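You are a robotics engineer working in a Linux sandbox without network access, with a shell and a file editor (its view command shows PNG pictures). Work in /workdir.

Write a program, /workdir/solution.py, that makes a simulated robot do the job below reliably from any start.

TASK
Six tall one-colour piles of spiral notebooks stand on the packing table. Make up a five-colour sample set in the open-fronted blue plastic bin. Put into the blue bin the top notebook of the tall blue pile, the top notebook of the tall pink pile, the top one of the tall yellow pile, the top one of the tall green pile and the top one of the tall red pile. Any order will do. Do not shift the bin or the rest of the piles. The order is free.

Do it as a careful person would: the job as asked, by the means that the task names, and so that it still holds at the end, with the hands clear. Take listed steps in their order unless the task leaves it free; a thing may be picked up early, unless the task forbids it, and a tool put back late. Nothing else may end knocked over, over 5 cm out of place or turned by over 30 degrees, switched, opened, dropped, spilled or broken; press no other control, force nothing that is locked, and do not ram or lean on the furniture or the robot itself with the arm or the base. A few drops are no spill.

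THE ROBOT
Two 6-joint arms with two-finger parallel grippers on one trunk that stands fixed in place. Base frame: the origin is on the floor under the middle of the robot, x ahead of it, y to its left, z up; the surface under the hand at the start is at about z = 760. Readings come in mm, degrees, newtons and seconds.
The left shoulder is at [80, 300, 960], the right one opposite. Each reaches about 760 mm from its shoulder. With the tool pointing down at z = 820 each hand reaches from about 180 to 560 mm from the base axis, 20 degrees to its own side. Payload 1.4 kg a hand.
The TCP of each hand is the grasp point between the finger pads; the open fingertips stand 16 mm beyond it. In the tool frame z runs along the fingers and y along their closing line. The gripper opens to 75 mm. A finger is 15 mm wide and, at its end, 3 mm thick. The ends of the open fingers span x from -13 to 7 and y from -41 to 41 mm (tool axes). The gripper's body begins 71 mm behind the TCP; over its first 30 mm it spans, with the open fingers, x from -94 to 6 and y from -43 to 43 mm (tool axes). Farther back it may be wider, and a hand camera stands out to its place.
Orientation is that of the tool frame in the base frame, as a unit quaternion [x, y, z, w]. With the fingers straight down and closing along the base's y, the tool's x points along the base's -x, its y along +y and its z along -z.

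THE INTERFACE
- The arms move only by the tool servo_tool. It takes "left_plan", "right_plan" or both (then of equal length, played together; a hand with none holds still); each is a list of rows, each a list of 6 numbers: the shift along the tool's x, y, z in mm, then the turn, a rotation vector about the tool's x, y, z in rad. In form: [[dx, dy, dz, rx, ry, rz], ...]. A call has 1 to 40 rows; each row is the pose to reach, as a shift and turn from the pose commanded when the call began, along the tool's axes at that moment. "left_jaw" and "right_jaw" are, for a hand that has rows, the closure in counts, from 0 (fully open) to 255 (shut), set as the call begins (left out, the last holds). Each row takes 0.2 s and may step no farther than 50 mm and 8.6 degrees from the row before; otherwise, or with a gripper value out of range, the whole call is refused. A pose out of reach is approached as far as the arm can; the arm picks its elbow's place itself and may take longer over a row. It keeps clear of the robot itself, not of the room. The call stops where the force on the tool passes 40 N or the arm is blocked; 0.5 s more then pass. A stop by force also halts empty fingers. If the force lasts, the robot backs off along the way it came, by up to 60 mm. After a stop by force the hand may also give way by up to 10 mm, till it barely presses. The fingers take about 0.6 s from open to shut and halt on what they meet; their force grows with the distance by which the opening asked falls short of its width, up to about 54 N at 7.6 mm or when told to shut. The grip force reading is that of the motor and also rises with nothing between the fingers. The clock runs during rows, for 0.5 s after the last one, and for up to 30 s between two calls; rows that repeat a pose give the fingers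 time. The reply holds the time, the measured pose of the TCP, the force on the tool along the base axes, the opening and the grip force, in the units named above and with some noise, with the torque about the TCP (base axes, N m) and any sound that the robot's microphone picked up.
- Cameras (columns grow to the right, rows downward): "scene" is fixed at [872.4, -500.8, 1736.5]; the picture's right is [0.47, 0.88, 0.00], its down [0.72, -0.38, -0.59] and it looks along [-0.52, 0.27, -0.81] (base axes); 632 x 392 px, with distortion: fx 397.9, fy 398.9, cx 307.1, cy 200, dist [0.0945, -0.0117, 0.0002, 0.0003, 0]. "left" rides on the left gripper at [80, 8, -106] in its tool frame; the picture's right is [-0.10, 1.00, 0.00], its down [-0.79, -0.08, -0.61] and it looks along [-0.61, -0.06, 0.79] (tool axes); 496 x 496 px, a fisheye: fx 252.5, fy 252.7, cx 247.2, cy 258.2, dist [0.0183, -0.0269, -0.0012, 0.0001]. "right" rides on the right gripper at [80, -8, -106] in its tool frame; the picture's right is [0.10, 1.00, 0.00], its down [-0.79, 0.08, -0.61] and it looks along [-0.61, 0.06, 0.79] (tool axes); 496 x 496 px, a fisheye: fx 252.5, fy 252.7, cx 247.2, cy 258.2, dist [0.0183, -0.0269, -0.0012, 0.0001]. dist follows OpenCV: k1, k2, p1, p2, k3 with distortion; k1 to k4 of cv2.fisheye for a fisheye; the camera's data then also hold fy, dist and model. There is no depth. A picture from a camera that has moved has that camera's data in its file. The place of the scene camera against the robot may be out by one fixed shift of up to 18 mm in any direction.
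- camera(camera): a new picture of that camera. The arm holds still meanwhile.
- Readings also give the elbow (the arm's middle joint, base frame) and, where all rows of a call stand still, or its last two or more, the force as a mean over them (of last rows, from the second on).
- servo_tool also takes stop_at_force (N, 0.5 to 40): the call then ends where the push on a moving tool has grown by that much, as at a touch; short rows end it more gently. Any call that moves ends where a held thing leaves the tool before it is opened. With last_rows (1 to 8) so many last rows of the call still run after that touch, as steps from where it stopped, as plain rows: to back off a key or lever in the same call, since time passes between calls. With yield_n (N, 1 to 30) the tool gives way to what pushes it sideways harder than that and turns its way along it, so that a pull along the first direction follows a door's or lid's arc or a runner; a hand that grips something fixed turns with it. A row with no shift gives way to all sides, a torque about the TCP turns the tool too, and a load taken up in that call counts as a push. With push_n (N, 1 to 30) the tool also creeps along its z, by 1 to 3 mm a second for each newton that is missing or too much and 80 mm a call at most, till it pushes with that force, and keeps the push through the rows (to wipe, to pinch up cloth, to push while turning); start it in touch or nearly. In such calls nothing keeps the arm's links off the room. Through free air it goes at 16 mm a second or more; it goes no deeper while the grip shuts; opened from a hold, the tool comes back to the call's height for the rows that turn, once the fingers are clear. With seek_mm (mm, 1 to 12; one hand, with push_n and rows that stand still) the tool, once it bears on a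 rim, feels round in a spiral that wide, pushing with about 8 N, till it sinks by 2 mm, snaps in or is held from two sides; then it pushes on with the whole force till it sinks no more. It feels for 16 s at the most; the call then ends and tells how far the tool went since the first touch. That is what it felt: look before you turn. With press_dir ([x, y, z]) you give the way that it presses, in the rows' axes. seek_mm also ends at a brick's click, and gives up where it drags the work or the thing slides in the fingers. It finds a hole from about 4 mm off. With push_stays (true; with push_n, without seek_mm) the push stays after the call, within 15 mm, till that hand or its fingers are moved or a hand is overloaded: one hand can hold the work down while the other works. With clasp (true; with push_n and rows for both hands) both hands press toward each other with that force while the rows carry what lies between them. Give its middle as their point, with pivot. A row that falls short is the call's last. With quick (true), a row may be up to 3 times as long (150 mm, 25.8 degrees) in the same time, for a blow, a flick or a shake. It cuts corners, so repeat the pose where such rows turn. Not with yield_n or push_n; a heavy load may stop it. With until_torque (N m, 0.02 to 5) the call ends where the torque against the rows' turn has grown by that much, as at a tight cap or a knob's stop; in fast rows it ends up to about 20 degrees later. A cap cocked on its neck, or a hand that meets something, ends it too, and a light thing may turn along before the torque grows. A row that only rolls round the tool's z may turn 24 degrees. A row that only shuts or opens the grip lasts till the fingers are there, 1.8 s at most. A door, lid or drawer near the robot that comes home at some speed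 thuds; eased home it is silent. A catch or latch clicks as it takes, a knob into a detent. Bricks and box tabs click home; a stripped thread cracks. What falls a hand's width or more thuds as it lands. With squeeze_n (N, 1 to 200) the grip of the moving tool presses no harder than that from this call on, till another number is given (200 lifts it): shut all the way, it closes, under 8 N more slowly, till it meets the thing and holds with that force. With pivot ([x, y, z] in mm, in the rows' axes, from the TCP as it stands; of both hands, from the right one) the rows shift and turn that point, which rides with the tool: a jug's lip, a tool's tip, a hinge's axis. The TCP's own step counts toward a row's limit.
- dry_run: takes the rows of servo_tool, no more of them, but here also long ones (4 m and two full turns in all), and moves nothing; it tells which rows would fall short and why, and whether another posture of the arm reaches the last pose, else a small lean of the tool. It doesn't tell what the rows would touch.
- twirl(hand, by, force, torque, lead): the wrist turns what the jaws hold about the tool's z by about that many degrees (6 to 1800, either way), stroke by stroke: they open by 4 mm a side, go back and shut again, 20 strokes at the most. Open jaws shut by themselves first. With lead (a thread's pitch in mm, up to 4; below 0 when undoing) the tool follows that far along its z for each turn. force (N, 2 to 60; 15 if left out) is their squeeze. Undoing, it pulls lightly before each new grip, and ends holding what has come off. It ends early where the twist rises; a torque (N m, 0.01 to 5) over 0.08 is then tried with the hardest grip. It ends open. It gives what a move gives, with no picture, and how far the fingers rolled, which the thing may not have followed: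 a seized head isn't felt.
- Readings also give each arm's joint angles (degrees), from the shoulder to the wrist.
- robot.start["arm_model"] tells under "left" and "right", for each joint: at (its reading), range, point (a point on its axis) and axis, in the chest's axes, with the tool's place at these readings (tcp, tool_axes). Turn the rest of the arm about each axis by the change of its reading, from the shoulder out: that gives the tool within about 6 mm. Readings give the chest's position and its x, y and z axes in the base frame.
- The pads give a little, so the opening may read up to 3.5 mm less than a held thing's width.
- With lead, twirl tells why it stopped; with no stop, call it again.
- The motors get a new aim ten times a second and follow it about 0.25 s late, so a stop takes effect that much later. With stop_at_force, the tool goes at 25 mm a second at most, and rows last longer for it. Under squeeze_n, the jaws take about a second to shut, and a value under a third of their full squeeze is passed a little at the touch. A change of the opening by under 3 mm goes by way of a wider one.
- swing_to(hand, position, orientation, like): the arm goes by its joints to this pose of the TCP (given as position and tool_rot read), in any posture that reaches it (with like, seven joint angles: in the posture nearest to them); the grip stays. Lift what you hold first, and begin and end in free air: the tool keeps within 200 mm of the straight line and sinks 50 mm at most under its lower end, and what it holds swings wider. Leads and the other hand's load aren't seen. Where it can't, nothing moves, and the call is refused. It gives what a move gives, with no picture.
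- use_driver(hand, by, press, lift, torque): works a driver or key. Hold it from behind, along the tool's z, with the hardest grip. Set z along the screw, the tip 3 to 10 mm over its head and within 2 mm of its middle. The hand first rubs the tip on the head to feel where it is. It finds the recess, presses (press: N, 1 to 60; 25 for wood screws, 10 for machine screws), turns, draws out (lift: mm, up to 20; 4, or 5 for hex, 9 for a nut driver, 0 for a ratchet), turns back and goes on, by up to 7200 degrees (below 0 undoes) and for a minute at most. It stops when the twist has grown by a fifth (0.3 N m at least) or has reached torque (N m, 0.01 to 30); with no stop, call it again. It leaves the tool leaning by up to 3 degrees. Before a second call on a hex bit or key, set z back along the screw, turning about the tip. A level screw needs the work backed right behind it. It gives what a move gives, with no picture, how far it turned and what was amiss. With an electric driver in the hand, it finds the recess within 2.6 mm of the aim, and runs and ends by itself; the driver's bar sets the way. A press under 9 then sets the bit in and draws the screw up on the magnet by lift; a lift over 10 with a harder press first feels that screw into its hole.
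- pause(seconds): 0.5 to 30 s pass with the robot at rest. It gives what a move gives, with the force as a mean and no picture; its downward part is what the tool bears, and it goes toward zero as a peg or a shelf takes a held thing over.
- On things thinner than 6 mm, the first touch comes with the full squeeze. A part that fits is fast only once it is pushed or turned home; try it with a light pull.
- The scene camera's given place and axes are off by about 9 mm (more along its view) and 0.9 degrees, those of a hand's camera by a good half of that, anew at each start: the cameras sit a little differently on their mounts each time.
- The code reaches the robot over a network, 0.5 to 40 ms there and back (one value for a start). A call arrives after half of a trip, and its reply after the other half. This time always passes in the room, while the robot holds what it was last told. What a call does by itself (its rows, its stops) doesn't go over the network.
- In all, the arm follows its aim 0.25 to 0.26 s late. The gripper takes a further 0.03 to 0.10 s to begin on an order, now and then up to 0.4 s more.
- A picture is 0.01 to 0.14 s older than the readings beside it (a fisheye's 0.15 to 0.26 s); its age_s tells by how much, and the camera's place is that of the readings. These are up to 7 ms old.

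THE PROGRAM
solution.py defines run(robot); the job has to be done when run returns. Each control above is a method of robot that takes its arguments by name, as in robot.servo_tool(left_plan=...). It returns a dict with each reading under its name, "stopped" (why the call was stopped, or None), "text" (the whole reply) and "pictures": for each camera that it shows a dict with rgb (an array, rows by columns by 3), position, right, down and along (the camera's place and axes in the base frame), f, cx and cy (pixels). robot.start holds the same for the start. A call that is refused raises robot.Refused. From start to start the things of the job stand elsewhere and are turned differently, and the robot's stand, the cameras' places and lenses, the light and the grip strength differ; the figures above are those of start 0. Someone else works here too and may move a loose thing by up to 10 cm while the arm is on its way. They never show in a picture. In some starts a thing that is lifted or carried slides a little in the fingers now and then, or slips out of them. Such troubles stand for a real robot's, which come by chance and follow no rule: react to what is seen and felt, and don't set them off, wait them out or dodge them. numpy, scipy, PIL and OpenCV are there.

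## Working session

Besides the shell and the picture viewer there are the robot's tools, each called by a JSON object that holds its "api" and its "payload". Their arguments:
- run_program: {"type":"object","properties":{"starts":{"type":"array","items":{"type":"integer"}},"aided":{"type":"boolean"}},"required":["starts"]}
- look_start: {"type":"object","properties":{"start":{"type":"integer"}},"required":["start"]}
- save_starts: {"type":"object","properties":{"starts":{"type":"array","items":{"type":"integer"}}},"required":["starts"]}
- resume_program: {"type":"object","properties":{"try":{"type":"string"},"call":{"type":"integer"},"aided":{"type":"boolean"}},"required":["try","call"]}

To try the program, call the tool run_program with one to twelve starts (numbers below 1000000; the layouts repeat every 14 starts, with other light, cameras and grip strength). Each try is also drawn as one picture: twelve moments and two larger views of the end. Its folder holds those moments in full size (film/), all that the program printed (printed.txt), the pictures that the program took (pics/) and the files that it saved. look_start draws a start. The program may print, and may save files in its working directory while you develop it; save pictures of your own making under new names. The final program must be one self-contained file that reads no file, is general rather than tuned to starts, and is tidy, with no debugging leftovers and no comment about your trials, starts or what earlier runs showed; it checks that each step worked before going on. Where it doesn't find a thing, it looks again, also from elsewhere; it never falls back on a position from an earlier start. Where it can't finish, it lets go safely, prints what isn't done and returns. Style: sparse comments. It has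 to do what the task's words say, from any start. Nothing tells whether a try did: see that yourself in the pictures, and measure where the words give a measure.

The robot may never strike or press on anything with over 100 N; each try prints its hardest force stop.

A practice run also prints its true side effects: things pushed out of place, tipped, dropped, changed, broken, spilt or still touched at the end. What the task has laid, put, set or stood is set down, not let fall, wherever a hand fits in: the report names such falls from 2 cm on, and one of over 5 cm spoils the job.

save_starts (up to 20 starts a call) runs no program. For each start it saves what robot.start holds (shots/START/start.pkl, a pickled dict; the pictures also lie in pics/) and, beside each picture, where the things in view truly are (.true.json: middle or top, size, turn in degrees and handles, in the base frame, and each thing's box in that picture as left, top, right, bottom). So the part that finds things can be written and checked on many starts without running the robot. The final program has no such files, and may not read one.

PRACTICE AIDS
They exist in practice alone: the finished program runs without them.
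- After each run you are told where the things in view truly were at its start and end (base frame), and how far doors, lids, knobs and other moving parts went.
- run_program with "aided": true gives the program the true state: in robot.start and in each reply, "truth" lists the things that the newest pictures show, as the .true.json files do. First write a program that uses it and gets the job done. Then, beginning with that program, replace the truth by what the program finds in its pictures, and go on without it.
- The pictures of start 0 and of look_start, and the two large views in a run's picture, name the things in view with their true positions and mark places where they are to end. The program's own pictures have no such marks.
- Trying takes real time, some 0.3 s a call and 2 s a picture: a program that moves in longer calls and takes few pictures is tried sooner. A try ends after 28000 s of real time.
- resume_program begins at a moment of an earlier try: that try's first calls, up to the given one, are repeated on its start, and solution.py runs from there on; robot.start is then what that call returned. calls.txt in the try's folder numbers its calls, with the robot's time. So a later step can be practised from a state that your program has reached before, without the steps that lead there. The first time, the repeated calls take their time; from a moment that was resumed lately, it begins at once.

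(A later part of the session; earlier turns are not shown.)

View /workdir/tmp/a.png

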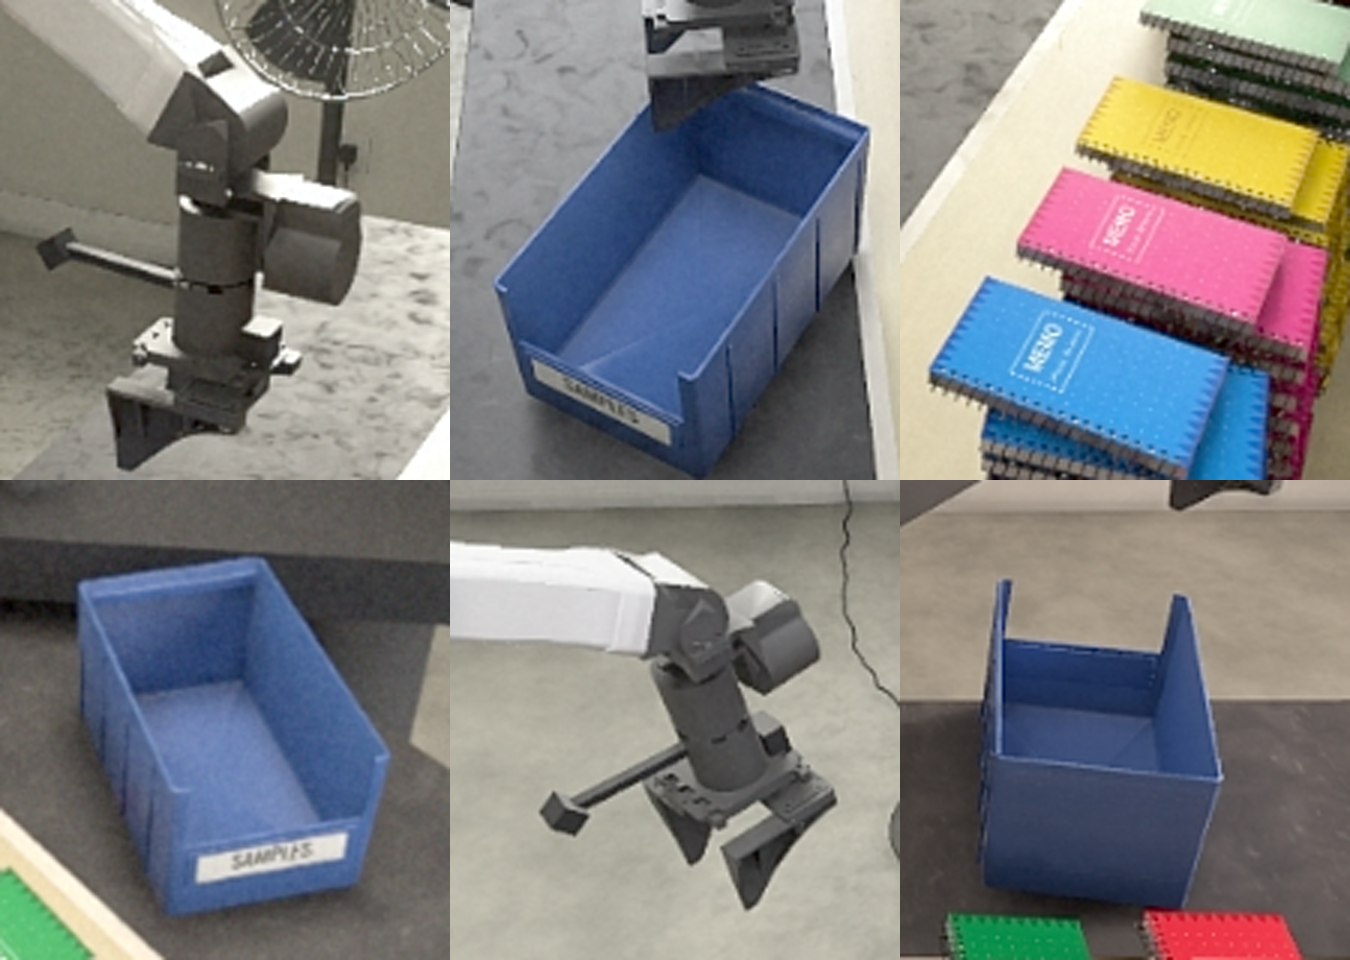

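```bash
mkdir -p /workdir/dev && cd /workdir/dev && cat > kin.py <<'EOF'
import numpy as np
import cv2
from scipy.spatial.transform import Rotation as Rot

UP = np.array([0.0, 0.0, 1.0])


def unit(v):
    return np.asarray(v, float) / np.linalg.norm(v)


def turn(axis, deg):
    return Rot.from_rotvec(unit(axis) * np.radians(deg)).as_matrix()


def pose(R, p):
    T = np.eye(4)
    T[:3, :3], T[:3, 3] = R, p
    return T


def shift(x=0.0, y=0.0, z=0.0):
    return pose(np.eye(3), [x, y, z])


def inv(T):
    return pose(T[:3, :3].T, -T[:3, :3].T @ T[:3, 3])


def apply(T, pts):
    return np.asarray(pts, float) @ T[:3, :3].T + T[:3, 3]


def six(T):
    return np.r_[T[:3, 3], Rot.from_matrix(T[:3, :3]).as_rotvec()]


def from_six(v):
    return pose(Rot.from_rotvec(v[3:]).as_matrix(), v[:3])


def gap(A, B):
    d = six(inv(A) @ B)
    return np.linalg.norm(d[:3]), np.degrees(np.linalg.norm(d[3:]))


class Kinematics:
    """Joints: yaw, upper arm from the vertical, elbow, wrist pitch, wrist side, roll (degrees)."""
    UPPER, FORE, LINK, CRANK = 264.0, 252.2, 74.0, 13.8
    WRIST = np.array([-44.0, 0.0, -166.3])
    LOW = np.array([-140.0, -88, 2, -88, -88, -118])
    HIGH = np.array([140.0, 118, 175, 88, 88, 118])

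    def __init__(self, side):
        self.foot = np.array([60.0, 300.0 if side == "left" else -300.0, 960.0])

    def frames(self, q):
        yaw = turn(UP, q[0])
        out, normal = yaw[:, 0], yaw[:, 1]

        def along(deg):
            return out * np.sin(np.radians(deg)) + UP * np.cos(np.radians(deg))

        shoulder = self.foot + 20 * out
        elbow = shoulder + self.UPPER * along(q[1])
        pitch = elbow + self.FORE * along(q[1] + q[2] - self.CRANK)
        link = along(q[1] + q[2] + q[3])
        wrist = pitch + self.LINK * link
        across = np.cross(normal, link)
        R = turn(across, q[4]) @ np.c_[across, normal, link] @ turn(UP, q[5])
        return shoulder, elbow, pitch, wrist, across, pose(R, wrist - R @ self.WRIST)

    def forward(self, q):
        return self.frames(q)[-1]

    def inverse(self, T):
        R = T[:3, :3]
        w = apply(T, self.WRIST) - self.foot
        yaw = np.arctan2(w[1], w[0])
        out = np.array([np.cos(yaw), np.sin(yaw), 0.0])
        normal = np.cross(UP, out)
        total = np.arctan2(R[:, 2] @ out, R[2, 2]) % (2 * np.pi)
        link = out * np.sin(total) + UP * np.cos(total)
        side = -np.degrees(np.arcsin(np.clip(R[:, 2] @ normal, -1, 1)))
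        across = np.cross(normal, link)
        roll = np.degrees(np.arctan2(-across @ R[:, 1], across @ R[:, 0]))
        d = w - 20 * out - self.LINK * link
        r = np.linalg.norm(d)
        c = (r * r - self.UPPER ** 2 - self.FORE ** 2) / (2 * self.UPPER * self.FORE)
        if abs(c) > 1:
            return None
        bend = np.arccos(c)
        upper = np.arctan2(d @ out, d[2]) - np.arctan2(self.FORE * np.sin(bend), self.UPPER + self.FORE * c)
        upper, elbow = np.degrees(upper), np.degrees(bend) + self.CRANK
        return np.array([np.degrees(yaw), upper, elbow, np.degrees(total) - upper - elbow, side, roll])

    def margin(self, T):
        """Degrees left to the nearest joint limit or to the stretched elbow."""
        q = self.inverse(T)
        if q is None:
            return -90.0
        return min((q - self.LOW).min(), (self.HIGH - q).min(), q[2] - self.CRANK - 15)


def tool_axes(heading, pitch, side):
    """Fingers point along heading and down by pitch; the camera is on the left for side = 1."""
    h = np.array([np.cos(np.radians(heading)), np.sin(np.radians(heading)), 0.0])
    z = h * np.cos(np.radians(pitch)) - UP * np.sin(np.radians(pitch))
    x = side * np.cross(UP, h)
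    return np.c_[x, np.cross(z, x), z]


def reading(reply, side):
    return pose(Rot.from_quat(reply[side + "_tool_rot"]).as_matrix(), reply[side + "_position"])
EOF
cat > t1.py <<'EOF'
from kin import *
import pickle, json
np.set_printoptions(precision=1,suppress=True,linewidth=200)
for i in [0,2,12]:
    s=pickle.load(open(f'../shots/{i}/start.pkl','rb'))
    for side in ['left','right']:
        k=Kinematics(side); T=reading(s,side); q=k.inverse(T)
        print(i,side,q,s[side+'_joint angles'],gap(k.forward(q),T),k.frames(q)[1],s[side+'_elbow'])
for i in [0,1,2,3,5,6,7,8,9,10,12,13]:
    th=json.load(open(f'../shots/{i}/pics/000_scene.true.json'))['things']
    b=[t for t in th if t['name']=='parts bin'][0]
    nb=[t for t in th if t['name']=='spiral notebook'][:5]
    nb=[nb[j] for j in (0,1,2,4,3)]
    # bin: handle is at the front
    f=unit(np.r_[np.array(b['handles'][0][:2])-b['centre'][:2],0])
    out=f'{i:2d} '
    for side in ['left','right']:
        k=Kinematics(side)
        for cs in (1,-1):
            pm=[]
            for t in nb:
                hd=t['yaw']-90
                R=tool_axes(hd,0,cs)
                p=np.array(t['centre'])-R[:,2]*62+R[:,0]*15
                pm.append(min(k.margin(pose(R,p)),k.margin(pose(R,p-R[:,2]*60+UP*60))))
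            pl=[]
            for d in (-1,1):
                h=f*d; hd=np.degrees(np.arctan2(h[1],h[0]))
                R=tool_axes(hd,60,cs)
                c=np.r_[b['centre'][:2],0]+R[:,0]*35
                pl.append(min(k.margin(pose(R,c+h*u+UP*z)) for u,z in [(40,990),(40,875),(5,810)]))
            out+=f'| {side[0]}{cs:+d} '+' '.join(f'{m:3.0f}' for m in pm)+' : '+' '.join(f'{m:3.0f}' for m in pl)+' '
    print(out)
EOF
python3 t1.py
```

```text
0 left [ 0.1 26.8 93.2 60.   0.5  0.3] [0.0, 26.8, 0.0, 93.2, 60.1, 89.6, -0.3] (np.float64(3.457650183405701e-13), np.float64(3.2976753469466547e-15)) [ 199.   300.2 1195.7] [198.9, 299.9, 1196.0]
0 right [-58.9   6.2 120.8  53.8   0.8 -58.8] [-58.9, 6.1, 0.0, 120.8, 53.8, 90.7, -59.0] (np.float64(2.5579538487363607e-13), np.float64(7.331652315565547e-15)) [  85.  -341.4 1222.5] [84.9, -341.1, 1223.1]
2 left [-0.3 26.7 93.3 59.7 -0.6  0.2] [0.3, 26.7, 0.0, 93.2, 59.8, 90.6, -0.3] (np.float64(1.1368683772161603e-13), np.float64(1.468232523331028e-14)) [ 198.4  299.2 1196. ] [199.0, 299.1, 1196.0]
2 right [-62.   24.8  97.2  58.2  -0.5 -61.8] [-62.0, 24.7, 0.0, 97.2, 58.2, 89.6, -61.7] (np.float64(1.7053025658242404e-13), np.float64(1.3494458282678049e-14)) [ 121.3 -415.4 1199.7] [121.1, -415.0, 1200.1]
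12 left [ 0.2 26.7 93.4 59.8  0.3  0.2] [-0.3, 26.7, 0.0, 93.3, 59.9, 89.6, -0.3] (np.float64(2.1268859807002749e-13), np.float64(1.4160871804796809e-15)) [ 198.5  300.5 1195.9] [197.9, 300.9, 1196.1]
12 right [-0.3 52.4 53.  74.8  0.3 -0.3] [-0.3, 52.3, 0.0, 53.1, 74.8, 90.4, -0.3] (np.float64(1.7053025658242404e-13), np.float64(1.3297835257521399e-15)) [ 289.2 -301.1 1121.1] [288.9, -300.8, 1120.9]
 0 | l+1 -90 -90 -90  -2 -90 :  -4 -90 | l-1 -90 -90 -90  -4 -90 :  34 -90 | r+1 -38 -20  -4  15  12 : -90   2 | r-1 -28 -10   5  13   6 : -90 -50 
 1 | l+1 -90  15  28  21  18 :  -5 -90 | l-1 -90  28  23  18  18 :  30 -90 | r+1  16  23  28  -8 -90 : -16  31 | r-1  19  28  28 -90 -90 :  -9 -36 
 2 | l+1 -90 -90 -90 -90 -90 :  10 -90 | l-1 -90 -90 -90 -90 -90 :  10 -90 | r+1 -25 -16  -6  15  19 : -90 -90 | r-1 -22 -10   3  21  17 : -90 -90 
 3 | l+1  17  28  20  16  18 :  41 -90 | l-1  28  26  16  16  20 :  16 -90 | r+1  22  28  10 -90 -90 : -48 -90 | r-1  27  28 -90 -90 -90 : -90 -90 
 5 | l+1  11  28  24  24  28 :  44 -37 | l-1  28  28  22  24  28 :   6 -90 | r+1  28  10 -90 -90 -90 : -90 -90 | r-1  28 -90 -90 -90 -90 : -90 -90 
 6 | l+1  17  28  20  16  18 :  16 -38 | l-1  28  26  16  16  20 : -59  -5 | r+1  22  28  10 -90 -90 : -90 -90 | r-1  27  28 -90 -90 -90 : -90 -90 
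 7 | l+1  28  27  17  16  19 : -90  30 | l-1  28  23  14  16  22 : -90  28 | r+1  26  28 -90 -90 -90 : -90 -90 | r-1  28  12 -90 -90 -90 : -90 -90 
 8 | l+1  17  28  20  16  18 :  14 -39 | l-1  28  26  16  16  20 : -60  -6 | r+1  22  28  10 -90 -90 :  23 -90 | r-1  27  28 -90 -90 -90 :  27 -90 
 9 | l+1 -90  28  24  18  18 : -38 -25 | l-1  21  28  19  16  18 :  24 -22 | r+1  19  27  28 -90 -90 : -90  28 | r-1  23  28   4 -90 -90 : -90 -11 
10 | l+1 -90 -90 -90  -2 -90 : -90 -90 | l-1 -90 -90 -90  -4 -90 : -90 -90 | r+1 -38 -20  -4  15  12 : -20  18 | r-1 -28 -10   5  13   6 : -20  28 
12 | l+1 -90  15  28  21  18 :  -1 -90 | l-1 -90  28  23  18  18 :  -6 -90 | r+1  16  23  28  -8 -90 : -32  21 | r-1  19  28  28 -90 -90 :  -5 -53 
13 | l+1 -90 -90 -90 -90 -90 : -90 -90 | l-1 -90 -90 -90 -90 -90 : -90 -90 | r+1 -11  -3   8  27  19 : -90 -90 | r-1  -7   3  16  24 -90 : -90 -90 
```

```bash
cd /workdir/dev && cat > arm0.py <<'EOF'
import pickle, time
np.set_printoptions(precision=1,suppress=True,linewidth=200)
LOG=[]
def keep(tag,r):
    LOG.append((tag,r)); 
def dump():
    pickle.dump(LOG,open('log.pkl','wb'))

class Arm:
    def __init__(self, robot, side):
        self.robot, self.side = robot, side
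        self.kin = Kinematics(side)
        self.note(robot.start)
        self.aim = self.now.copy()
    def note(self, r):
        self.last = r
        self.now = reading(r, self.side)
        self.force = np.array(r[self.side+'_ft_force'])
        self.opening = r[self.side+'_finger_gap']
    def play(self, poses, jaw=None, **kw):
        for i in range(0,len(poses),40):
            part=poses[i:i+40]
            args={self.side+'_plan':[[float(x) for x in six(inv(self.aim)@T)] for T in part]}
            if jaw is not None: args[self.side+'_jaw']=jaw
            t=time.time()
            r=self.robot.servo_tool(**args,**kw)
            self.note(r); self.aim=part[-1]
            if r['stopped']:
                print('STOP',r['stopped']); self.aim=self.now.copy(); return False
        return True
    def line(self, T, step=30, turn_=6, hold=0, **kw):
        d,a=gap(self.aim,T); n=max(1,int(np.ceil(max(d/step,a/turn_))))
        v=six(inv(self.aim)@T)
        return self.play([self.aim@from_six(v*(i+1)/n) for i in range(n)]+[T]*hold,**kw)
    def joints(self, T, **kw):
        a,b=self.kin.inverse(self.aim),self.kin.inverse(T)
        n=2
        while True:
            P=[self.kin.forward(a+(b-a)*i/n) for i in range(n+1)]
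            g=np.array([gap(P[i],P[i+1]) for i in range(n)]).max(0)
            if g[0]<35 and g[1]<7: break
            n+=1
        return self.play(P[1:],**kw)
    def err(self,T):
        return np.r_[self.now[:3,3]-T[:3,3], np.degrees(Rot.from_matrix(self.now[:3,:3]@T[:3,:3].T).as_rotvec())]
    def settle(self,T,n=2):
        for i in range(n):
            e=self.err(T); print('  err',e,'f',self.force)
            self.line(pose(Rot.from_rotvec(-np.radians(e[3:])).as_matrix()@self.aim[:3,:3],self.aim[:3,3]-e[:3]))
        print('  err',self.err(T),'f',self.force)
    def look(self,tag,cam=None):
        r=self.robot.camera(camera=cam or self.side); self.note(r); keep(tag,r); return r
EOF
cat > e1.py <<'EOF'
def run(robot):
    th=robot.start['truth']
    print(type(th), th if not isinstance(th,list) else th[:2])
    th=th if isinstance(th,list) else th['things']
    nb=[t for t in th if t['name']=='spiral notebook']
    t=[t for t in nb if abs(t['centre'][1]-142)<5][0]
    b=[t for t in th if t['name']=='parts bin'][0]
    a=Arm(robot,'left'); keep('start',robot.start)
    a.line(shift(0,0,150)@a.aim); print(a.last['text'], a.last['pictures'].keys(), a.last.keys())
    c=np.array(t['centre']); end=c-[62,0,0]
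    for cs in (1,-1):
        R=tool_axes(0,0,cs)
        for tag,T in [('high',pose(tool_axes(0,45,cs),end+[-30,0,110])),('mid',pose(R,end+[-30,0,90])),('low',pose(R,end+[-40,0,40])),('level',pose(R,end+[-40,0,0])),('back',pose(R,end+[-40,0,90]))]:
            print(tag,cs,a.kin.inverse(T))
            a.joints(T); a.settle(T,2 if tag=='level' else 0)
            if tag!='back': a.look(f'{tag}{cs}')
            if tag=='level': a.look('scene','scene')
        if cs==1:
            T=a.aim.copy()
            for dz in (1,1,1,1,-1,-1,-1,-1,-1,-1):
                a.line(shift(0,0,dz)@a.aim); print('dz',dz,a.err(T))
            for dz in (2,2,2,-2,-2,-2,-2):
                a.line(shift(dz,0,0)@a.aim); print('dx',dz,a.err(T))
            for dz in (2,2,2,-2,-2,-2,-2):
                a.line(shift(0,dz,0)@a.aim); print('dy',dz,a.err(T))
    f=unit(np.r_[np.array(b['handles'][0][:2])-b['centre'][:2],0])
    hd=np.degrees(np.arctan2(-f[1],-f[0]))
    R=tool_axes(hd,60,1)
    for z in (1030,930):
        T=pose(R,np.r_[b['centre'][:2],z]+R[:,0]*35-f*30)
        a.joints(T); a.settle(T,0); a.look(f'bin{z}')
    a.look('scene','scene')
    dump()
EOF
cat kin.py arm0.py e1.py > ../solution.py
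```

```text
(no output)
```

{"api": "run_program", "payload": {"starts": [3], "aided": true}}

```text
start 3: the program crashed; ended at 6 s after 3 calls; force stops 0; side effects: none; picture: runs/002_start3/film.png
truly, at the start (base frame, mm): spiral notebook middle [715.0, -75.0, 906.0], turned 90.0 degrees; parts bin middle [399.0, 61.0, 822.0], turned -113.0 degrees; spiral notebook middle [720.0, 28.0, 906.0], turned 90.0 degrees; spiral notebook middle [715.0, 142.0, 896.0], turned 90.0 degrees; spiral notebook middle [719.0, 372.0, 924.0], turned 90.0 degrees; spiral notebook middle [714.0, 262.0, 916.0], turned 90.0 degrees; far ear of the mailer box flap middle [572.0, -299.0, 826.0], turned to 0.0 degrees (shut 95.0, open 0.0); mailer box flap middle [681.0, -295.0, 826.0], turned to 0.1 degrees (shut 100.0, open 0.0); wrapped exercise book pack middle [696.0, -382.0, 854.0], turned -68.0 degrees; exercise book middle [688.0, -407.0, 832.0], turned -70.0 degrees; notebook cover middle [714.0, 267.0, 919.0], turned to -0.0 degrees (shut 0.0, open 185.0); notebook cover middle [719.0, 376.0, 928.0], turned to -0.0 degrees (shut 0.0, open 185.0); spiral notebook middle [732.0, 278.0, 896.0], turned -90.0 degrees; notebook cover middle [732.0, 273.0, 900.0], turned to -0.0 degrees (shut 0.0, open 185.0); stiff spiral notebook middle [733.0, 277.0, 878.0], turned -88.0 degrees; mailer box lid middle [696.0, -451.0, 826.0], turned to -0.0 degrees (shut 0.0, open 170.0)
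truly, at the end (base frame, mm): spiral notebook middle [715.0, -75.0, 906.0], turned 90.0 degrees; parts bin middle [399.0, 61.0, 822.0], turned -113.0 degrees; spiral notebook middle [720.0, 28.0, 906.0], turned 90.0 degrees; spiral notebook middle [715.0, 142.0, 896.0], turned 90.0 degrees; spiral notebook middle [719.0, 372.0, 924.0], turned 90.0 degrees; spiral notebook middle [714.0, 262.0, 916.0], turned 90.0 degrees; notebook cover middle [715.0, 146.0, 900.0], turned to -0.0 degrees (shut 0.0, open 185.0); notebook cover middle [734.0, 149.0, 891.0], turned to -0.0 degrees (shut 0.0, open 185.0); spiral notebook middle [734.0, 154.0, 888.0], turned -89.0 degrees; notebook cover middle [737.0, 142.0, 882.0], turned to -0.0 degrees (shut 0.0, open 185.0); spiral notebook middle [737.0, 138.0, 878.0], turned 92.0 degrees; stiff spiral notebook middle [739.0, 155.0, 870.0], turned -88.0 degrees; notebook cover middle [714.0, 267.0, 919.0], turned to -0.0 degrees (shut 0.0, open 185.0); notebook cover middle [720.0, 33.0, 910.0], turned to -0.0 degrees (shut 0.0, open 185.0); stiff spiral notebook middle [738.0, 140.0, 861.0], turned 90.0 degrees; stiff spiral notebook middle [742.0, 156.0, 853.0], turned -89.0 degrees
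truly, parts that move: far ear of the mailer box flap turns from 95 (shut) to 0 (open) degrees: 0 at the start, 0 to 0 on the way, 0 at the end; mailer box flap turns from 100 (shut) to 0 (open) degrees: 0.1 at the start, 0.1 to 0.1 on the way, 0.1 at the end; notebook cover turns from 0 (shut) to 185 (open) degrees: -0 at the start, -0 to -0 on the way, -0 at the end; notebook cover turns from 0 (shut) to 185 (open) degrees: -0 at the start, -0 to -0 on the way, -0 at the end; notebook cover turns from 0 (shut) to 185 (open) degrees: -0 at the start, -0 to -0 on the way, -0 at the end; mailer box lid turns from 0 (shut) to 170 (open) degrees: -0 at the start, -0 to -0 on the way, -0 at the end; notebook cover turns from 0 (shut) to 185 (open) degrees: -0 at the start, -0 to -0 on the way, -0 at the end; notebook cover turns from 0 (shut) to 185 (open) degrees: -0 at the start, -0 to -0 on the way, -0 at the end
0], 'yaw': -113.0, 'tilt': 0, 'foot_top_z': [760.0, 885.0], 'handles': [[293.0, 105.0, 825.0]]}]
t: 1.7
left_position: [395.8, 297.5, 1009.8]
left_tool_rot: [0.004, 1.0, -0.005, 0.003]
left_ft_force: [-1.6, 0.0, -1.0]
left_torque: [-0.02, -0.03, 0.02]
left_finger_gap: 74.9
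left_grip_force: 0.1
left_joint angles: [0.2, 25.0, 0.0, 67.1, 87.6, 89.5, -0.3]
left_elbow: [190.9, 299.0, 1199.1]
left hand out of reach, approached as far as the arm can: row 6 (row 6: joint 4 at its end (1 is at the shoulder); short by 26.0 mm and 0.0 degrees)
right_position: [399.3, -299.8, 886.1]
right_tool_rot: [-0.005, 1.0, -0.003, 0.006]
right_ft_force: [-0.2, 0.0, 0.5]
right_torque: [0.02, 0.01, -0.04]
right_finger_gap: 74.9
right_grip_force: 0.1
right_joint angles: [0.3, 26.5, 0.0, 93.3, 59.5, 90.3, -0.3]
right_elbow: [197.9, -299.2, 1196.0]
left joints allow a turn about the tool's z of: [120.0, -120.0]
chest position: [0.0, 0.1, 959.7]
chest axes: [[1.0, 0.0, 0.0], [0.0, 1.0, 0.0], [0.0, 0.0, 1.0]] dict_keys([]) dict_keys(['stopped', 'text', 't', 'left_position', 'left_tool_rot', 'left_ft_force', 'left_torque', 'left_finger_gap', 'left_grip_force', 'left_joint angles', 'left_elbow', 'left hand out of reach, approached as far as the arm can', 'right_position', 'right_tool_rot', 'right_ft_force', 'right_torque', 'right_finger_gap', 'right_grip_force', 'right_joint angles', 'right_elbow', "left joints allow a turn about the tool's z of", 'chest position', 'chest axes', 'truth', 'pictures'])
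high 1 [-24.4  39.4  61.2  37.1 -17.   72.2]
  err [ -1.3   1.5 -18.7  -0.6  -0.5   0. ] f [ 2.9 -2.3  1. ]
Traceback (most recent call last):
  File "solution.py", line 182, in run
    if tag!='back': a.look(f'{tag}{cs}')
                    ~~~~~~^^^^^^^^^^^^^^
  File "solution.py", line 166, in look
    r=self.robot.camera(camera=cam or self.side); self.note(r); keep(tag,r); return r
                                                  ~~~~~~~~~^^^
  File "solution.py", line 131, in note
    self.now = reading(r, self.side)
               ~~~~~~~^^^^^^^^^^^^^^
  File "solution.py", line 114, in reading
    return pose(Rot.from_quat(reply[side + "_tool_rot"]).as_matrix(), reply[side + "_position"])
                              ~~~~~^^^^^^^^^^^^^^^^^^^^
KeyError: 'left_tool_rot'
```

```bash
cd /workdir/dev && python3 - <<'EOF'
s=open('arm0.py').read()
s=s.replace("r=self.robot.camera(camera=cam or self.side); self.note(r); keep(tag,r); return r","r=self.robot.camera(camera=cam or self.side); r['now']=self.now.copy(); r['aim']=self.aim.copy(); r['last']=self.last; keep(tag,r); return r")
s=s.replace("            if r['stopped']:","            for k in r:\n                if 'reach' in k: print(k,r[k])\n            if r['stopped']:")
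open('arm0.py','w').write(s)
s=open('e1.py').read()
s=s.replace("    a.line(shift(0,0,150)@a.aim); print(a.last['text'], a.last['pictures'].keys(), a.last.keys())\n","    a.line(shift(0,0,100)@a.aim)\n").replace("    print(type(th), th if not isinstance(th,list) else th[:2])\n","")
s=s.replace("    dump()","    print(LOG[-2][1]['text']); dump()")
open('e1.py','w').write(s)
EOF
cat kin.py arm0.py e1.py > ../solution.py; ls ../runs/002_start3
```

```text
calls.txt
film
film.png
pics
printed.txt
solution.py
```

{"api": "run_program", "payload": {"starts": [3], "aided": true}}

```text
start 3: the program ran to its end; ended at 49 s after 54 calls; force stops 0; side effects: none; picture: runs/003_start3/film.png
truly, at the start (base frame, mm): spiral notebook middle [715.0, -75.0, 906.0], turned 90.0 degrees; parts bin middle [399.0, 61.0, 822.0], turned -113.0 degrees; spiral notebook middle [720.0, 28.0, 906.0], turned 90.0 degrees; spiral notebook middle [715.0, 142.0, 896.0], turned 90.0 degrees; spiral notebook middle [719.0, 372.0, 924.0], turned 90.0 degrees; spiral notebook middle [714.0, 262.0, 916.0], turned 90.0 degrees; far ear of the mailer box flap middle [572.0, -299.0, 826.0], turned to 0.0 degrees (shut 95.0, open 0.0); mailer box flap middle [681.0, -295.0, 826.0], turned to 0.1 degrees (shut 100.0, open 0.0); wrapped exercise book pack middle [696.0, -382.0, 854.0], turned -68.0 degrees; exercise book middle [688.0, -407.0, 832.0], turned -70.0 degrees; notebook cover middle [714.0, 267.0, 919.0], turned to -0.0 degrees (shut 0.0, open 185.0); notebook cover middle [719.0, 376.0, 928.0], turned to -0.0 degrees (shut 0.0, open 185.0); spiral notebook middle [732.0, 278.0, 896.0], turned -90.0 degrees; notebook cover middle [732.0, 273.0, 900.0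], turned to -0.0 degrees (shut 0.0, open 185.0); stiff spiral notebook middle [733.0, 277.0, 878.0], turned -88.0 degrees; mailer box lid middle [696.0, -451.0, 826.0], turned to -0.0 degrees (shut 0.0, open 170.0)
truly, at the end (base frame, mm): spiral notebook middle [715.0, -75.0, 906.0], turned 90.0 degrees; parts bin middle [407.0, 54.0, 822.0], turned -113.0 degrees; spiral notebook middle [720.0, 28.0, 906.0], turned 90.0 degrees; spiral notebook middle [715.0, 142.0, 896.0], turned 90.0 degrees; spiral notebook middle [719.0, 372.0, 924.0], turned 90.0 degrees; spiral notebook middle [714.0, 262.0, 916.0], turned 90.0 degrees; far ear of the mailer box flap middle [572.0, -299.0, 826.0], turned to 0.0 degrees (shut 95.0, open 0.0); notebook cover middle [715.0, 146.0, 900.0], turned to -0.0 degrees (shut 0.0, open 185.0); notebook cover middle [720.0, 33.0, 910.0], turned to -0.0 degrees (shut 0.0, open 185.0); mailer box flap middle [681.0, -295.0, 826.0], turned to 0.1 degrees (shut 100.0, open 0.0); notebook cover middle [734.0, 149.0, 891.0], turned to -0.0 degrees (shut 0.0, open 185.0); spiral notebook middle [740.0, 47.0, 887.0], turned -85.0 degrees; spiral notebook middle [734.0, 154.0, 888.0], turned -89.0 degrees; spiral notebook middle [737.0, 138.0, 878.0], turned 92.0 degrees; notebook cover middle [741.0, 42.0, 891.0], turned to -0.0 degrees (shut 0.0, open 185.0); notebook cover middle [737.0, 142.0, 882.0], turned to -0.0 degrees (shut 0.0, open 185.0)
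truly, parts that move: far ear of the mailer box flap turns from 95 (shut) to 0 (open) degrees: 0 at the start, 0 to 0 on the way, 0 at the end; mailer box flap turns from 100 (shut) to 0 (open) degrees: 0.1 at the start, 0.1 to 0.1 on the way, 0.1 at the end; notebook cover turns from 0 (shut) to 185 (open) degrees: -0 at the start, -0 to -0 on the way, -0 at the end; notebook cover turns from 0 (shut) to 185 (open) degrees: -0 at the start, -0 to -0 on the way, -0 at the end; notebook cover turns from 0 (shut) to 185 (open) degrees: -0 at the start, -0 to -0 on the way, -0 at the end; mailer box lid turns from 0 (shut) to 170 (open) degrees: -0 at the start, -0 to -0 on the way, -0 at the end; notebook cover turns from 0 (shut) to 185 (open) degrees: -0 at the start, -0 to -0 on the way, -0 at the end; notebook cover turns from 0 (shut) to 185 (open) degrees: -0 at the start, -0 to -0 on the way, -0 at the end
f [ 0.6 -1.7 -0.4]
mid 1 [-27.   40.2 107.8 -58.  -27.   90. ]
  err [ 2.2 -0.3  7.3 -0.9 -0.4 -0.2] f [ 3.1 -1.   0.6]
low 1 [-27.6  47.1 110.5 -67.6 -27.6  90. ]
  err [ 2.1  0.3  6.3 -0.7 -0.2 -0.2] f [0.5 0.3 3. ]
level 1 [-27.6  54.4 109.  -73.4 -27.6  90. ]
  err [ 4.  -1.7 43.4 -2.8 -4.1 -0.2] f [-6.3  4.8 12.3]
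  err [ 9.6 -3.3 41.4 -1.9 -4.4  0.3] f [-3.6  2.6 19.2]
STOP stopped in row 2 (left hand): the arm was blocked (forearm on something outside); the commanded pose is now the measured one
  err [12.4 -3.  52.5 -2.4 -5.6  0.4] f [-0.4  0.6  5.6]
back 1 [-27.6  38.8 110.5 -59.3 -27.6  90. ]
  err [ -0.4   2.1 -27.4   1.3   2.5   0.3] f [ 4.2 -1.  -3.1]
dz 1 [ -1.2   0.3 -28.    1.4   2.6   0.1]
dz 1 [ -1.2   0.3 -28.    1.4   2.7   0.2]
dz 1 [ -1.2   0.4 -27.8   1.4   2.7   0.2]
dz 1 [ -0.9   0.4 -25.8   1.4   2.7   0.2]
dz -1 [ -0.9   0.3 -25.9   1.4   2.7   0.2]
dz -1 [ -1.    0.3 -25.9   1.5   2.7   0.1]
dz -1 [ -1.    0.  -26.    1.5   2.7   0.1]
dz -1 [ -1.    0.  -25.9   1.5   2.7   0.1]
dz -1 [ -0.9   0.3 -26.    1.5   2.7   0.1]
dz -1 [ -1.    0.  -25.9   1.3   2.7   0.1]
dx 2 [ -0.3   0.5 -25.5   1.4   2.6   0.1]
dx 2 [  2.    0.2 -22.2   1.3   2.1  -0.1]
dx 2 [  3.2   0.  -20.8   1.1   1.9  -0.1]
dx -2 [  3.1  -0.2 -20.6   1.    1.8  -0.1]
dx -2 [  1.8  -0.6 -22.9   1.2   2.2  -0.1]
dx -2 [ -0.5  -0.1 -26.1   1.4   2.6  -0.2]
dx -2 [ -1.3  -0.3 -27.2   1.4   2.6  -0.1]
dy 2 [ -2.3   1.  -29.1   1.4   2.8  -0.2]
dy 2 [ -3.    2.2 -30.    1.5   3.   -0.1]
dy 2 [ -3.1   3.3 -31.1   1.5   3.2  -0.2]
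dy -2 [ -3.2   3.1 -31.2   1.5   3.2  -0.2]
dy -2 [ -3.6   1.9 -31.2   1.5   3.2  -0.2]
dy -2 [ -3.8   1.1 -31.    1.6   3.1  -0.2]
dy -2 [ -3.6  -0.2 -29.9   1.6   2.9  -0.3]
high -1 [ -14.4   31.1   74.9   30.   -10.1 -100.3]
  err [ -0.9  -2.5 -32.4   1.7   3.1  -0.3] f [-4.3  1.1 -2.6]
mid -1 [-16.   35.3 117.3 -62.5 -16.  -90. ]
  err [ -0.4   0.2 -16.3   0.7   2.1  -0.2] f [-0.2 -0.9  3.8]
low -1 [-16.4  43.1 120.  -73.1 -16.4 -90. ]
  err [ -0.1   1.6 -16.6   0.6   2.   -0.3] f [2.1 0.9 0.6]
level -1 [-16.4  51.1 118.4 -79.5 -16.4 -90. ]
  err [-2.4  2.4 -1.3 -0.7 -0.3 -0.3] f [-6.   2.5  8. ]
  err [ 0.2  0.4 -0.2 -0.3 -0.5  0.1] f [-4.   2.3  5.2]
  err [ 0.1  0.2 -0.5 -0.3 -0.4  0.1] f [-2.1  2.2  2.4]
back -1 [-16.4  33.9 120.  -63.8 -16.4 -90. ]
  err [  1.1  -0.4 -23.1   0.7   2.1  -0.2] f [ 2.8 -0.4 -3.9]
  err [  1.8  -0.6 -24.1   1.6   2.9   0.5] f [ 0.9 -0.8 -4.7]
  err [-2.   0.2 -9.9  0.6  1.9  0.2] f [ 1.1 -1.8  2. ]
taken
```

View /workdir/runs/003_start3/film.png

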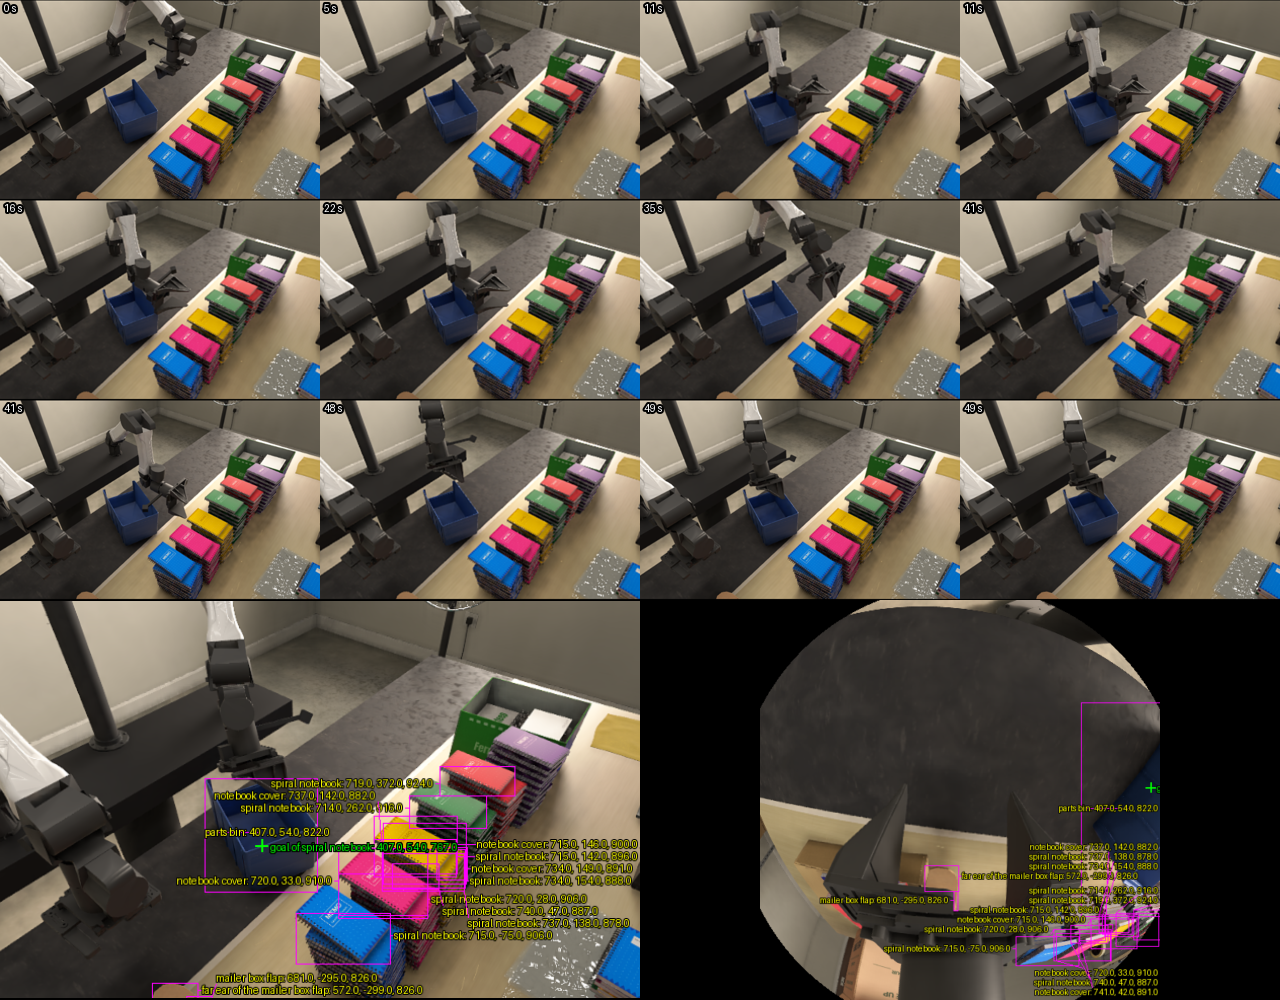

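```bash
cd /workdir; ls runs/003_start3 runs/003_start3/pics runs/003_start3/film; head -5 runs/003_start3/printed.txt; head -12 runs/003_start3/calls.txt | cut -c1-200; cat > dev/mont.py <<'EOF'
import sys,cv2,numpy as np
def mont(ims,cols,out,k=1.0):
    h=max(i.shape[0] for i in ims); w=max(i.shape[1] for i in ims)
    ims=[cv2.copyMakeBorder(i,0,h-i.shape[0],0,w-i.shape[1],cv2.BORDER_CONSTANT) for i in ims]
    while len(ims)%cols: ims.append(np.zeros_like(ims[0]))
    m=np.vstack([np.hstack(ims[i:i+cols]) for i in range(0,len(ims),cols)])
    if k!=1: m=cv2.resize(m,None,fx=k,fy=k,interpolation=cv2.INTER_AREA if k<1 else cv2.INTER_CUBIC)
    cv2.imwrite(out,m)
if __name__=='__main__':
    mont([cv2.imread(f) for f in sys.argv[4:]],int(sys.argv[2]),sys.argv[1],float(sys.argv[3]))
EOF
```

```text
runs/003_start3:
calls.txt
film
film.png
log.pkl
pics
printed.txt
solution.py

runs/003_start3/film:
00_0s.png
01_5s.png
02_11s.png
03_11s.png
04_16s.png
05_22s.png
06_35s.png
07_41s.png
08_41s.png
09_48s.png
10_49s.png
11_49s.png

runs/003_start3/pics:
000_left.json
000_left.png
000_right.json
000_right.png
000_scene.json
000_scene.png
004_left.json
004_left.png
006_left.json
006_left.png
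008_left.json
008_left.png
013_left.json
013_left.png
014_scene.json
014_scene.png
045_left.json
045_left.png
047_left.json
047_left.png
049_left.json
049_left.png
054_left.json
054_left.png
055_scene.json
055_scene.png
059_left.json
059_left.png
061_left.json
061_left.png
062_scene.json
062_scene.png
high 1 [-24.4  39.4  61.2  37.1 -17.   72.2]
  err [-2.6  2.4  2.7 -0.2  0.2  0.3] f [ 0.6 -1.7 -0.4]
mid 1 [-27.   40.2 107.8 -58.  -27.   90. ]
  err [ 2.2 -0.3  7.3 -0.9 -0.4 -0.2] f [ 3.1 -1.   0.6]
low 1 [-27.6  47.1 110.5 -67.6 -27.6  90. ]
1 1.3 s servo_tool
2 5.2 s servo_tool
3 5.2 s camera
4 7.1 s servo_tool
5 7.1 s camera
6 8.0 s servo_tool
7 8.0 s camera
8 8.9 s servo_tool
9 9.8 s servo_tool
10 11.1 s servo_tool
11 11.1 s camera
12 11.1 s camera
```

```bash
cd /workdir/runs/003_start3/pics; python3 ../../../dev/mont.py /workdir/tmp/a.png 3 1 004_left.png 006_left.png 008_left.png 045_left.png 047_left.png 049_left.png 054_left.png 059_left.png 061_left.png
```

```text
(no output)
```

View /workdir/tmp/a.png

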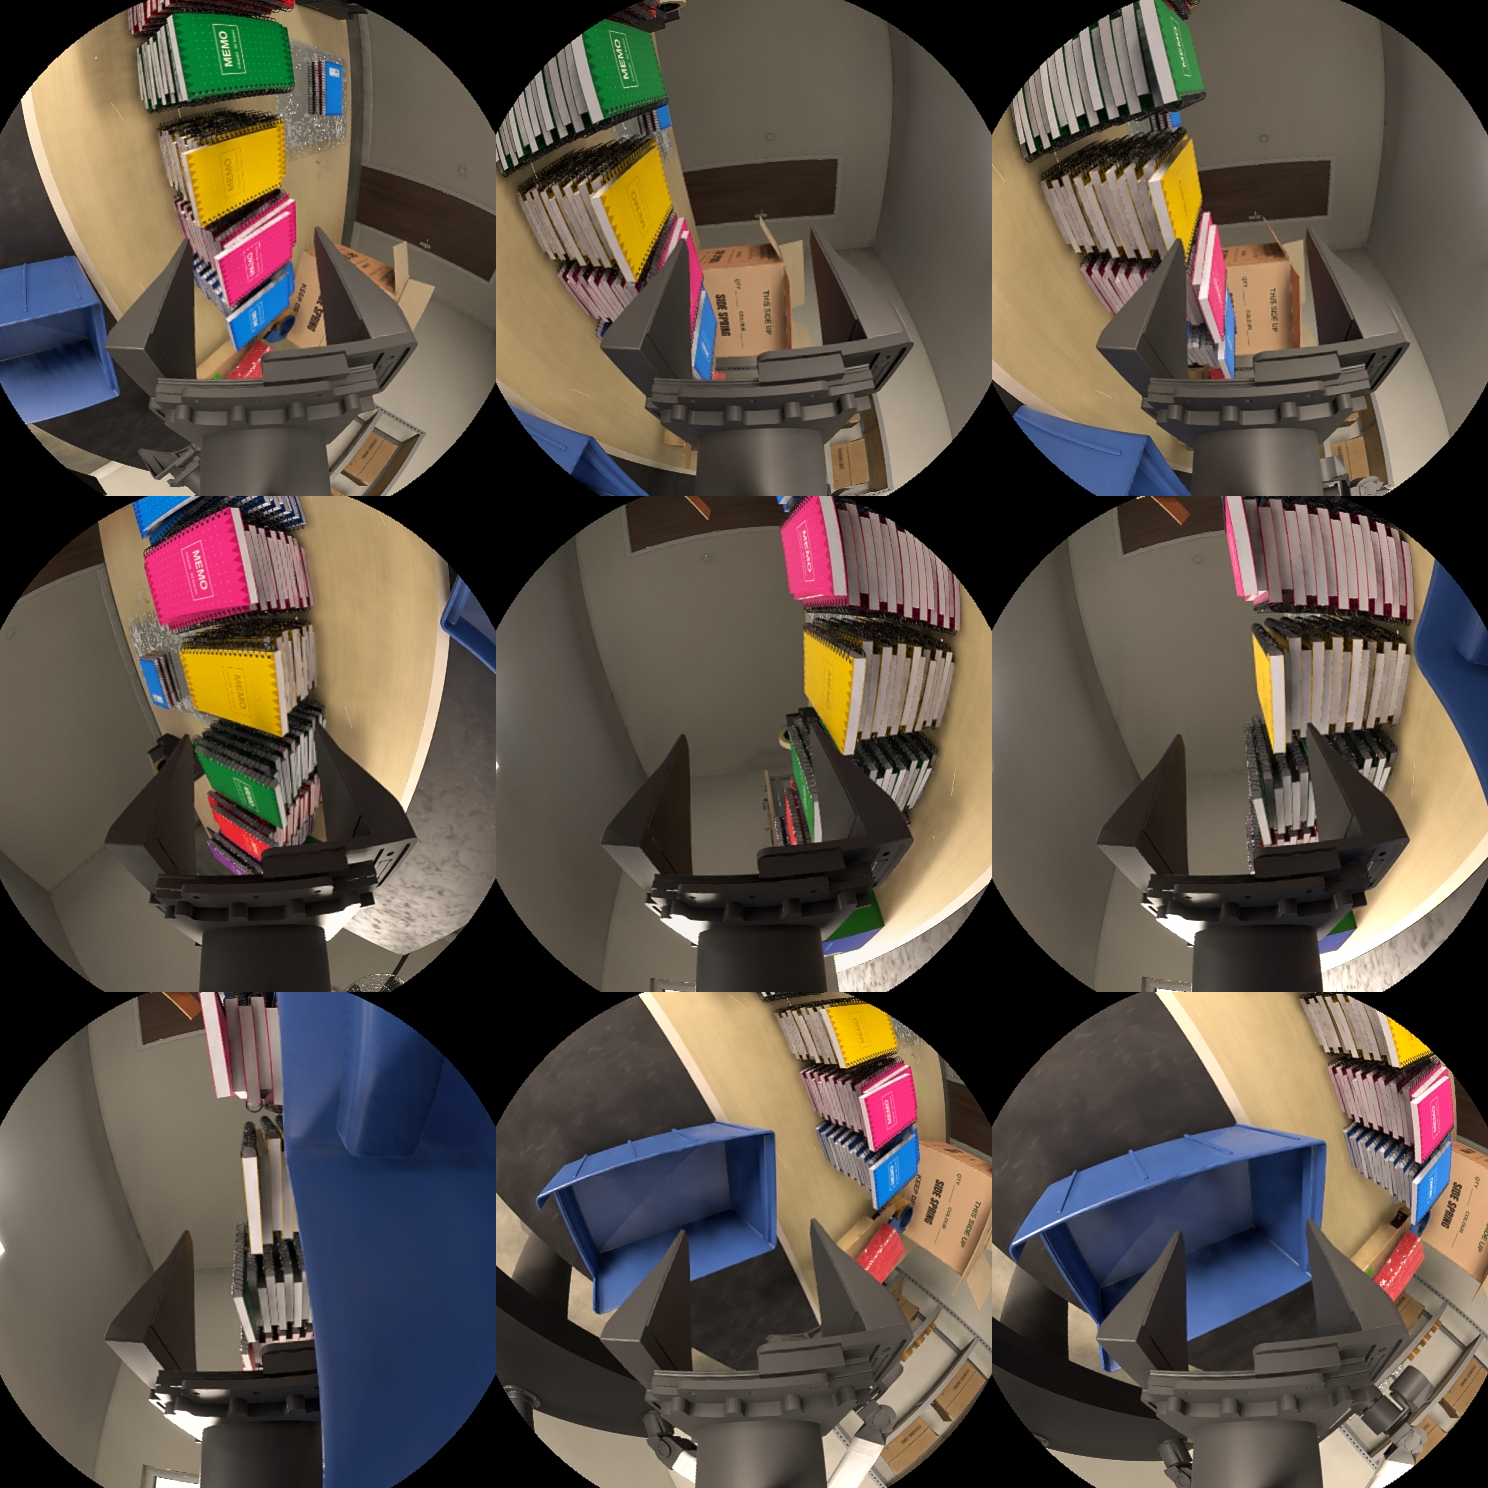

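```bash
cd /workdir/dev && cat > cam.py <<'EOF'


class View:
    """One picture with its lens; `T` takes camera coordinates to the base frame."""

    def __init__(self, pic):
        self.rgb = np.ascontiguousarray(pic["rgb"])
        u, _, vt = np.linalg.svd(np.c_[pic["right"], pic["down"], pic["along"]])
        self.T = pose(u @ vt, pic["position"])
        self.f = np.array([pic["f"], pic.get("fy", pic["f"])])
        self.c = np.array([pic["cx"], pic["cy"]])
        self.dist = np.array(pic.get("dist", np.zeros(5)), float)
        self.fisheye = pic.get("model") == "fisheye"
        self.K = np.array([[self.f[0], 0, self.c[0]], [0, self.f[1], self.c[1]], [0, 0, 1]])

    def pixels(self, p):
        """Pixels of points given in camera coordinates."""
        x, y, z = p[..., 0], p[..., 1], p[..., 2]
        k = self.dist
        if self.fisheye:
            r = np.maximum(np.hypot(x, y), 1e-9)
            t = np.arctan2(r, z)
            t2 = np.minimum(t * t, 2.0)
            s = t * (1 + t2 * (k[0] + t2 * (k[1] + t2 * (k[2] + t2 * k[3])))) / r
            return np.stack([x * s, y * s], -1) * self.f + self.c
        x, y = x / np.maximum(z, 1e-3), y / np.maximum(z, 1e-3)
        r2 = np.minimum(x * x + y * y, 2.0)
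        s = 1 + r2 * (k[0] + r2 * (k[1] + r2 * k[4]))
        return np.stack([x * s + 2 * k[2] * x * y + k[3] * (r2 + 2 * x * x),
                         y * s + k[2] * (r2 + 2 * y * y) + 2 * k[3] * x * y], -1) * self.f + self.c

    def project(self, pts):
        return self.pixels(apply(inv(self.T), pts))

    def rays(self, uv):
        """Unit rays through pixels, in camera coordinates."""
        uv = np.asarray(uv, float).reshape(-1, 2)
        if self.fisheye:
            d = (uv - self.c) / self.f
            r = np.maximum(np.linalg.norm(d, axis=1), 1e-9)
            t = np.linspace(0, 1.4, 300)
            k = self.dist
            t = np.interp(r, t * (1 + k[0] * t ** 2 + k[1] * t ** 4 + k[2] * t ** 6 + k[3] * t ** 8), t)
            return np.c_[d * (np.sin(t) / r)[:, None], np.cos(t)]
        d = np.c_[cv2.undistortPoints(uv[:, None], self.K, self.dist)[:, 0], np.ones(len(uv))]
        return d / np.linalg.norm(d, axis=1)[:, None]

    def on_level(self, uv, z):
        d = self.rays(uv) @ self.T[:3, :3].T
        return self.T[:3, 3] + d * ((z - self.T[2, 3]) / np.minimum(d[:, 2], -1e-3))[:, None]
EOF
cat > util.py <<'EOF'
import pickle, json, sys
from mont import mont
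np.set_printoptions(precision=1,suppress=True,linewidth=200)
def box_edges(size):
    s=np.array(size)/2; E=[]
    for ax in range(3):
        o=[i for i in range(3) if i!=ax]
        for a in (-1,1):
            for b in (-1,1):
                p=np.zeros(3); p[o[0]]=a*s[o[0]]; p[o[1]]=b*s[o[1]]; q=p.copy(); p[ax]=-s[ax]; q[ax]=s[ax]; E.append((p,q))
    return E
def draw(im,view,T,edges,col,k=1):
    for p,q in edges:
        uv=(view.project(apply(T,np.linspace(p,q,12)))+0.5)*k-0.5
        cv2.polylines(im,[np.round(np.clip(uv,-1e4,1e4)*16).astype(np.int32)],False,col,1,cv2.LINE_AA,4)
def big(view,k): return cv2.resize(view.rgb[:,:,::-1],None,fx=k,fy=k,interpolation=cv2.INTER_CUBIC)
def truthT(t): return pose(turn(UP,t['yaw']),t['centre'])
EOF
cat > t2.py <<'EOF'
exec(open('kin.py').read()+open('cam.py').read()+open('util.py').read())
L=pickle.load(open('../runs/003_start3/log.pkl','rb'))
ims=[]
for tag,r in L:
    if tag in('high1','high-1','low-1','bin1030'):
        v=View(r['pictures']['left']); im=big(v,1.5)
        print(tag, (inv(r['now'])@v.T)[:3].round(3).tolist())
        for t in r['truth']:
            if t['name']=='parts bin' or (t['name']=='spiral notebook' and t['centre'][0]<725):
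                draw(im,v,truthT(t),box_edges(t['size']),(0,255,255),1.5)
        for y in (-37.5,37.5):
            draw(im,v,r['now'],[(np.array([-7,y,16]),np.array([7,y,16])),(np.array([0,y,16]),np.array([0,y,-16]))],(0,0,255),1.5)
        ims.append(im)
mont(ims,2,'../tmp/a.png')
EOF
python3 t2.py
```

```text
high1 [[-0.097, -0.788, -0.609, 80.241], [0.995, -0.076, -0.06, 8.633], [0.001, -0.612, 0.791, -105.816]]
high-1 [[-0.097, -0.786, -0.61, 78.729], [0.995, -0.078, -0.058, 6.784], [-0.002, -0.613, 0.79, -106.095]]
low-1 [[-0.099, -0.787, -0.609, 78.503], [0.995, -0.079, -0.06, 7.866], [-0.001, -0.612, 0.791, -106.184]]
bin1030 [[-0.098, -0.787, -0.609, 80.568], [0.995, -0.077, -0.06, 7.969], [0.001, -0.612, 0.791, -106.586]]
```

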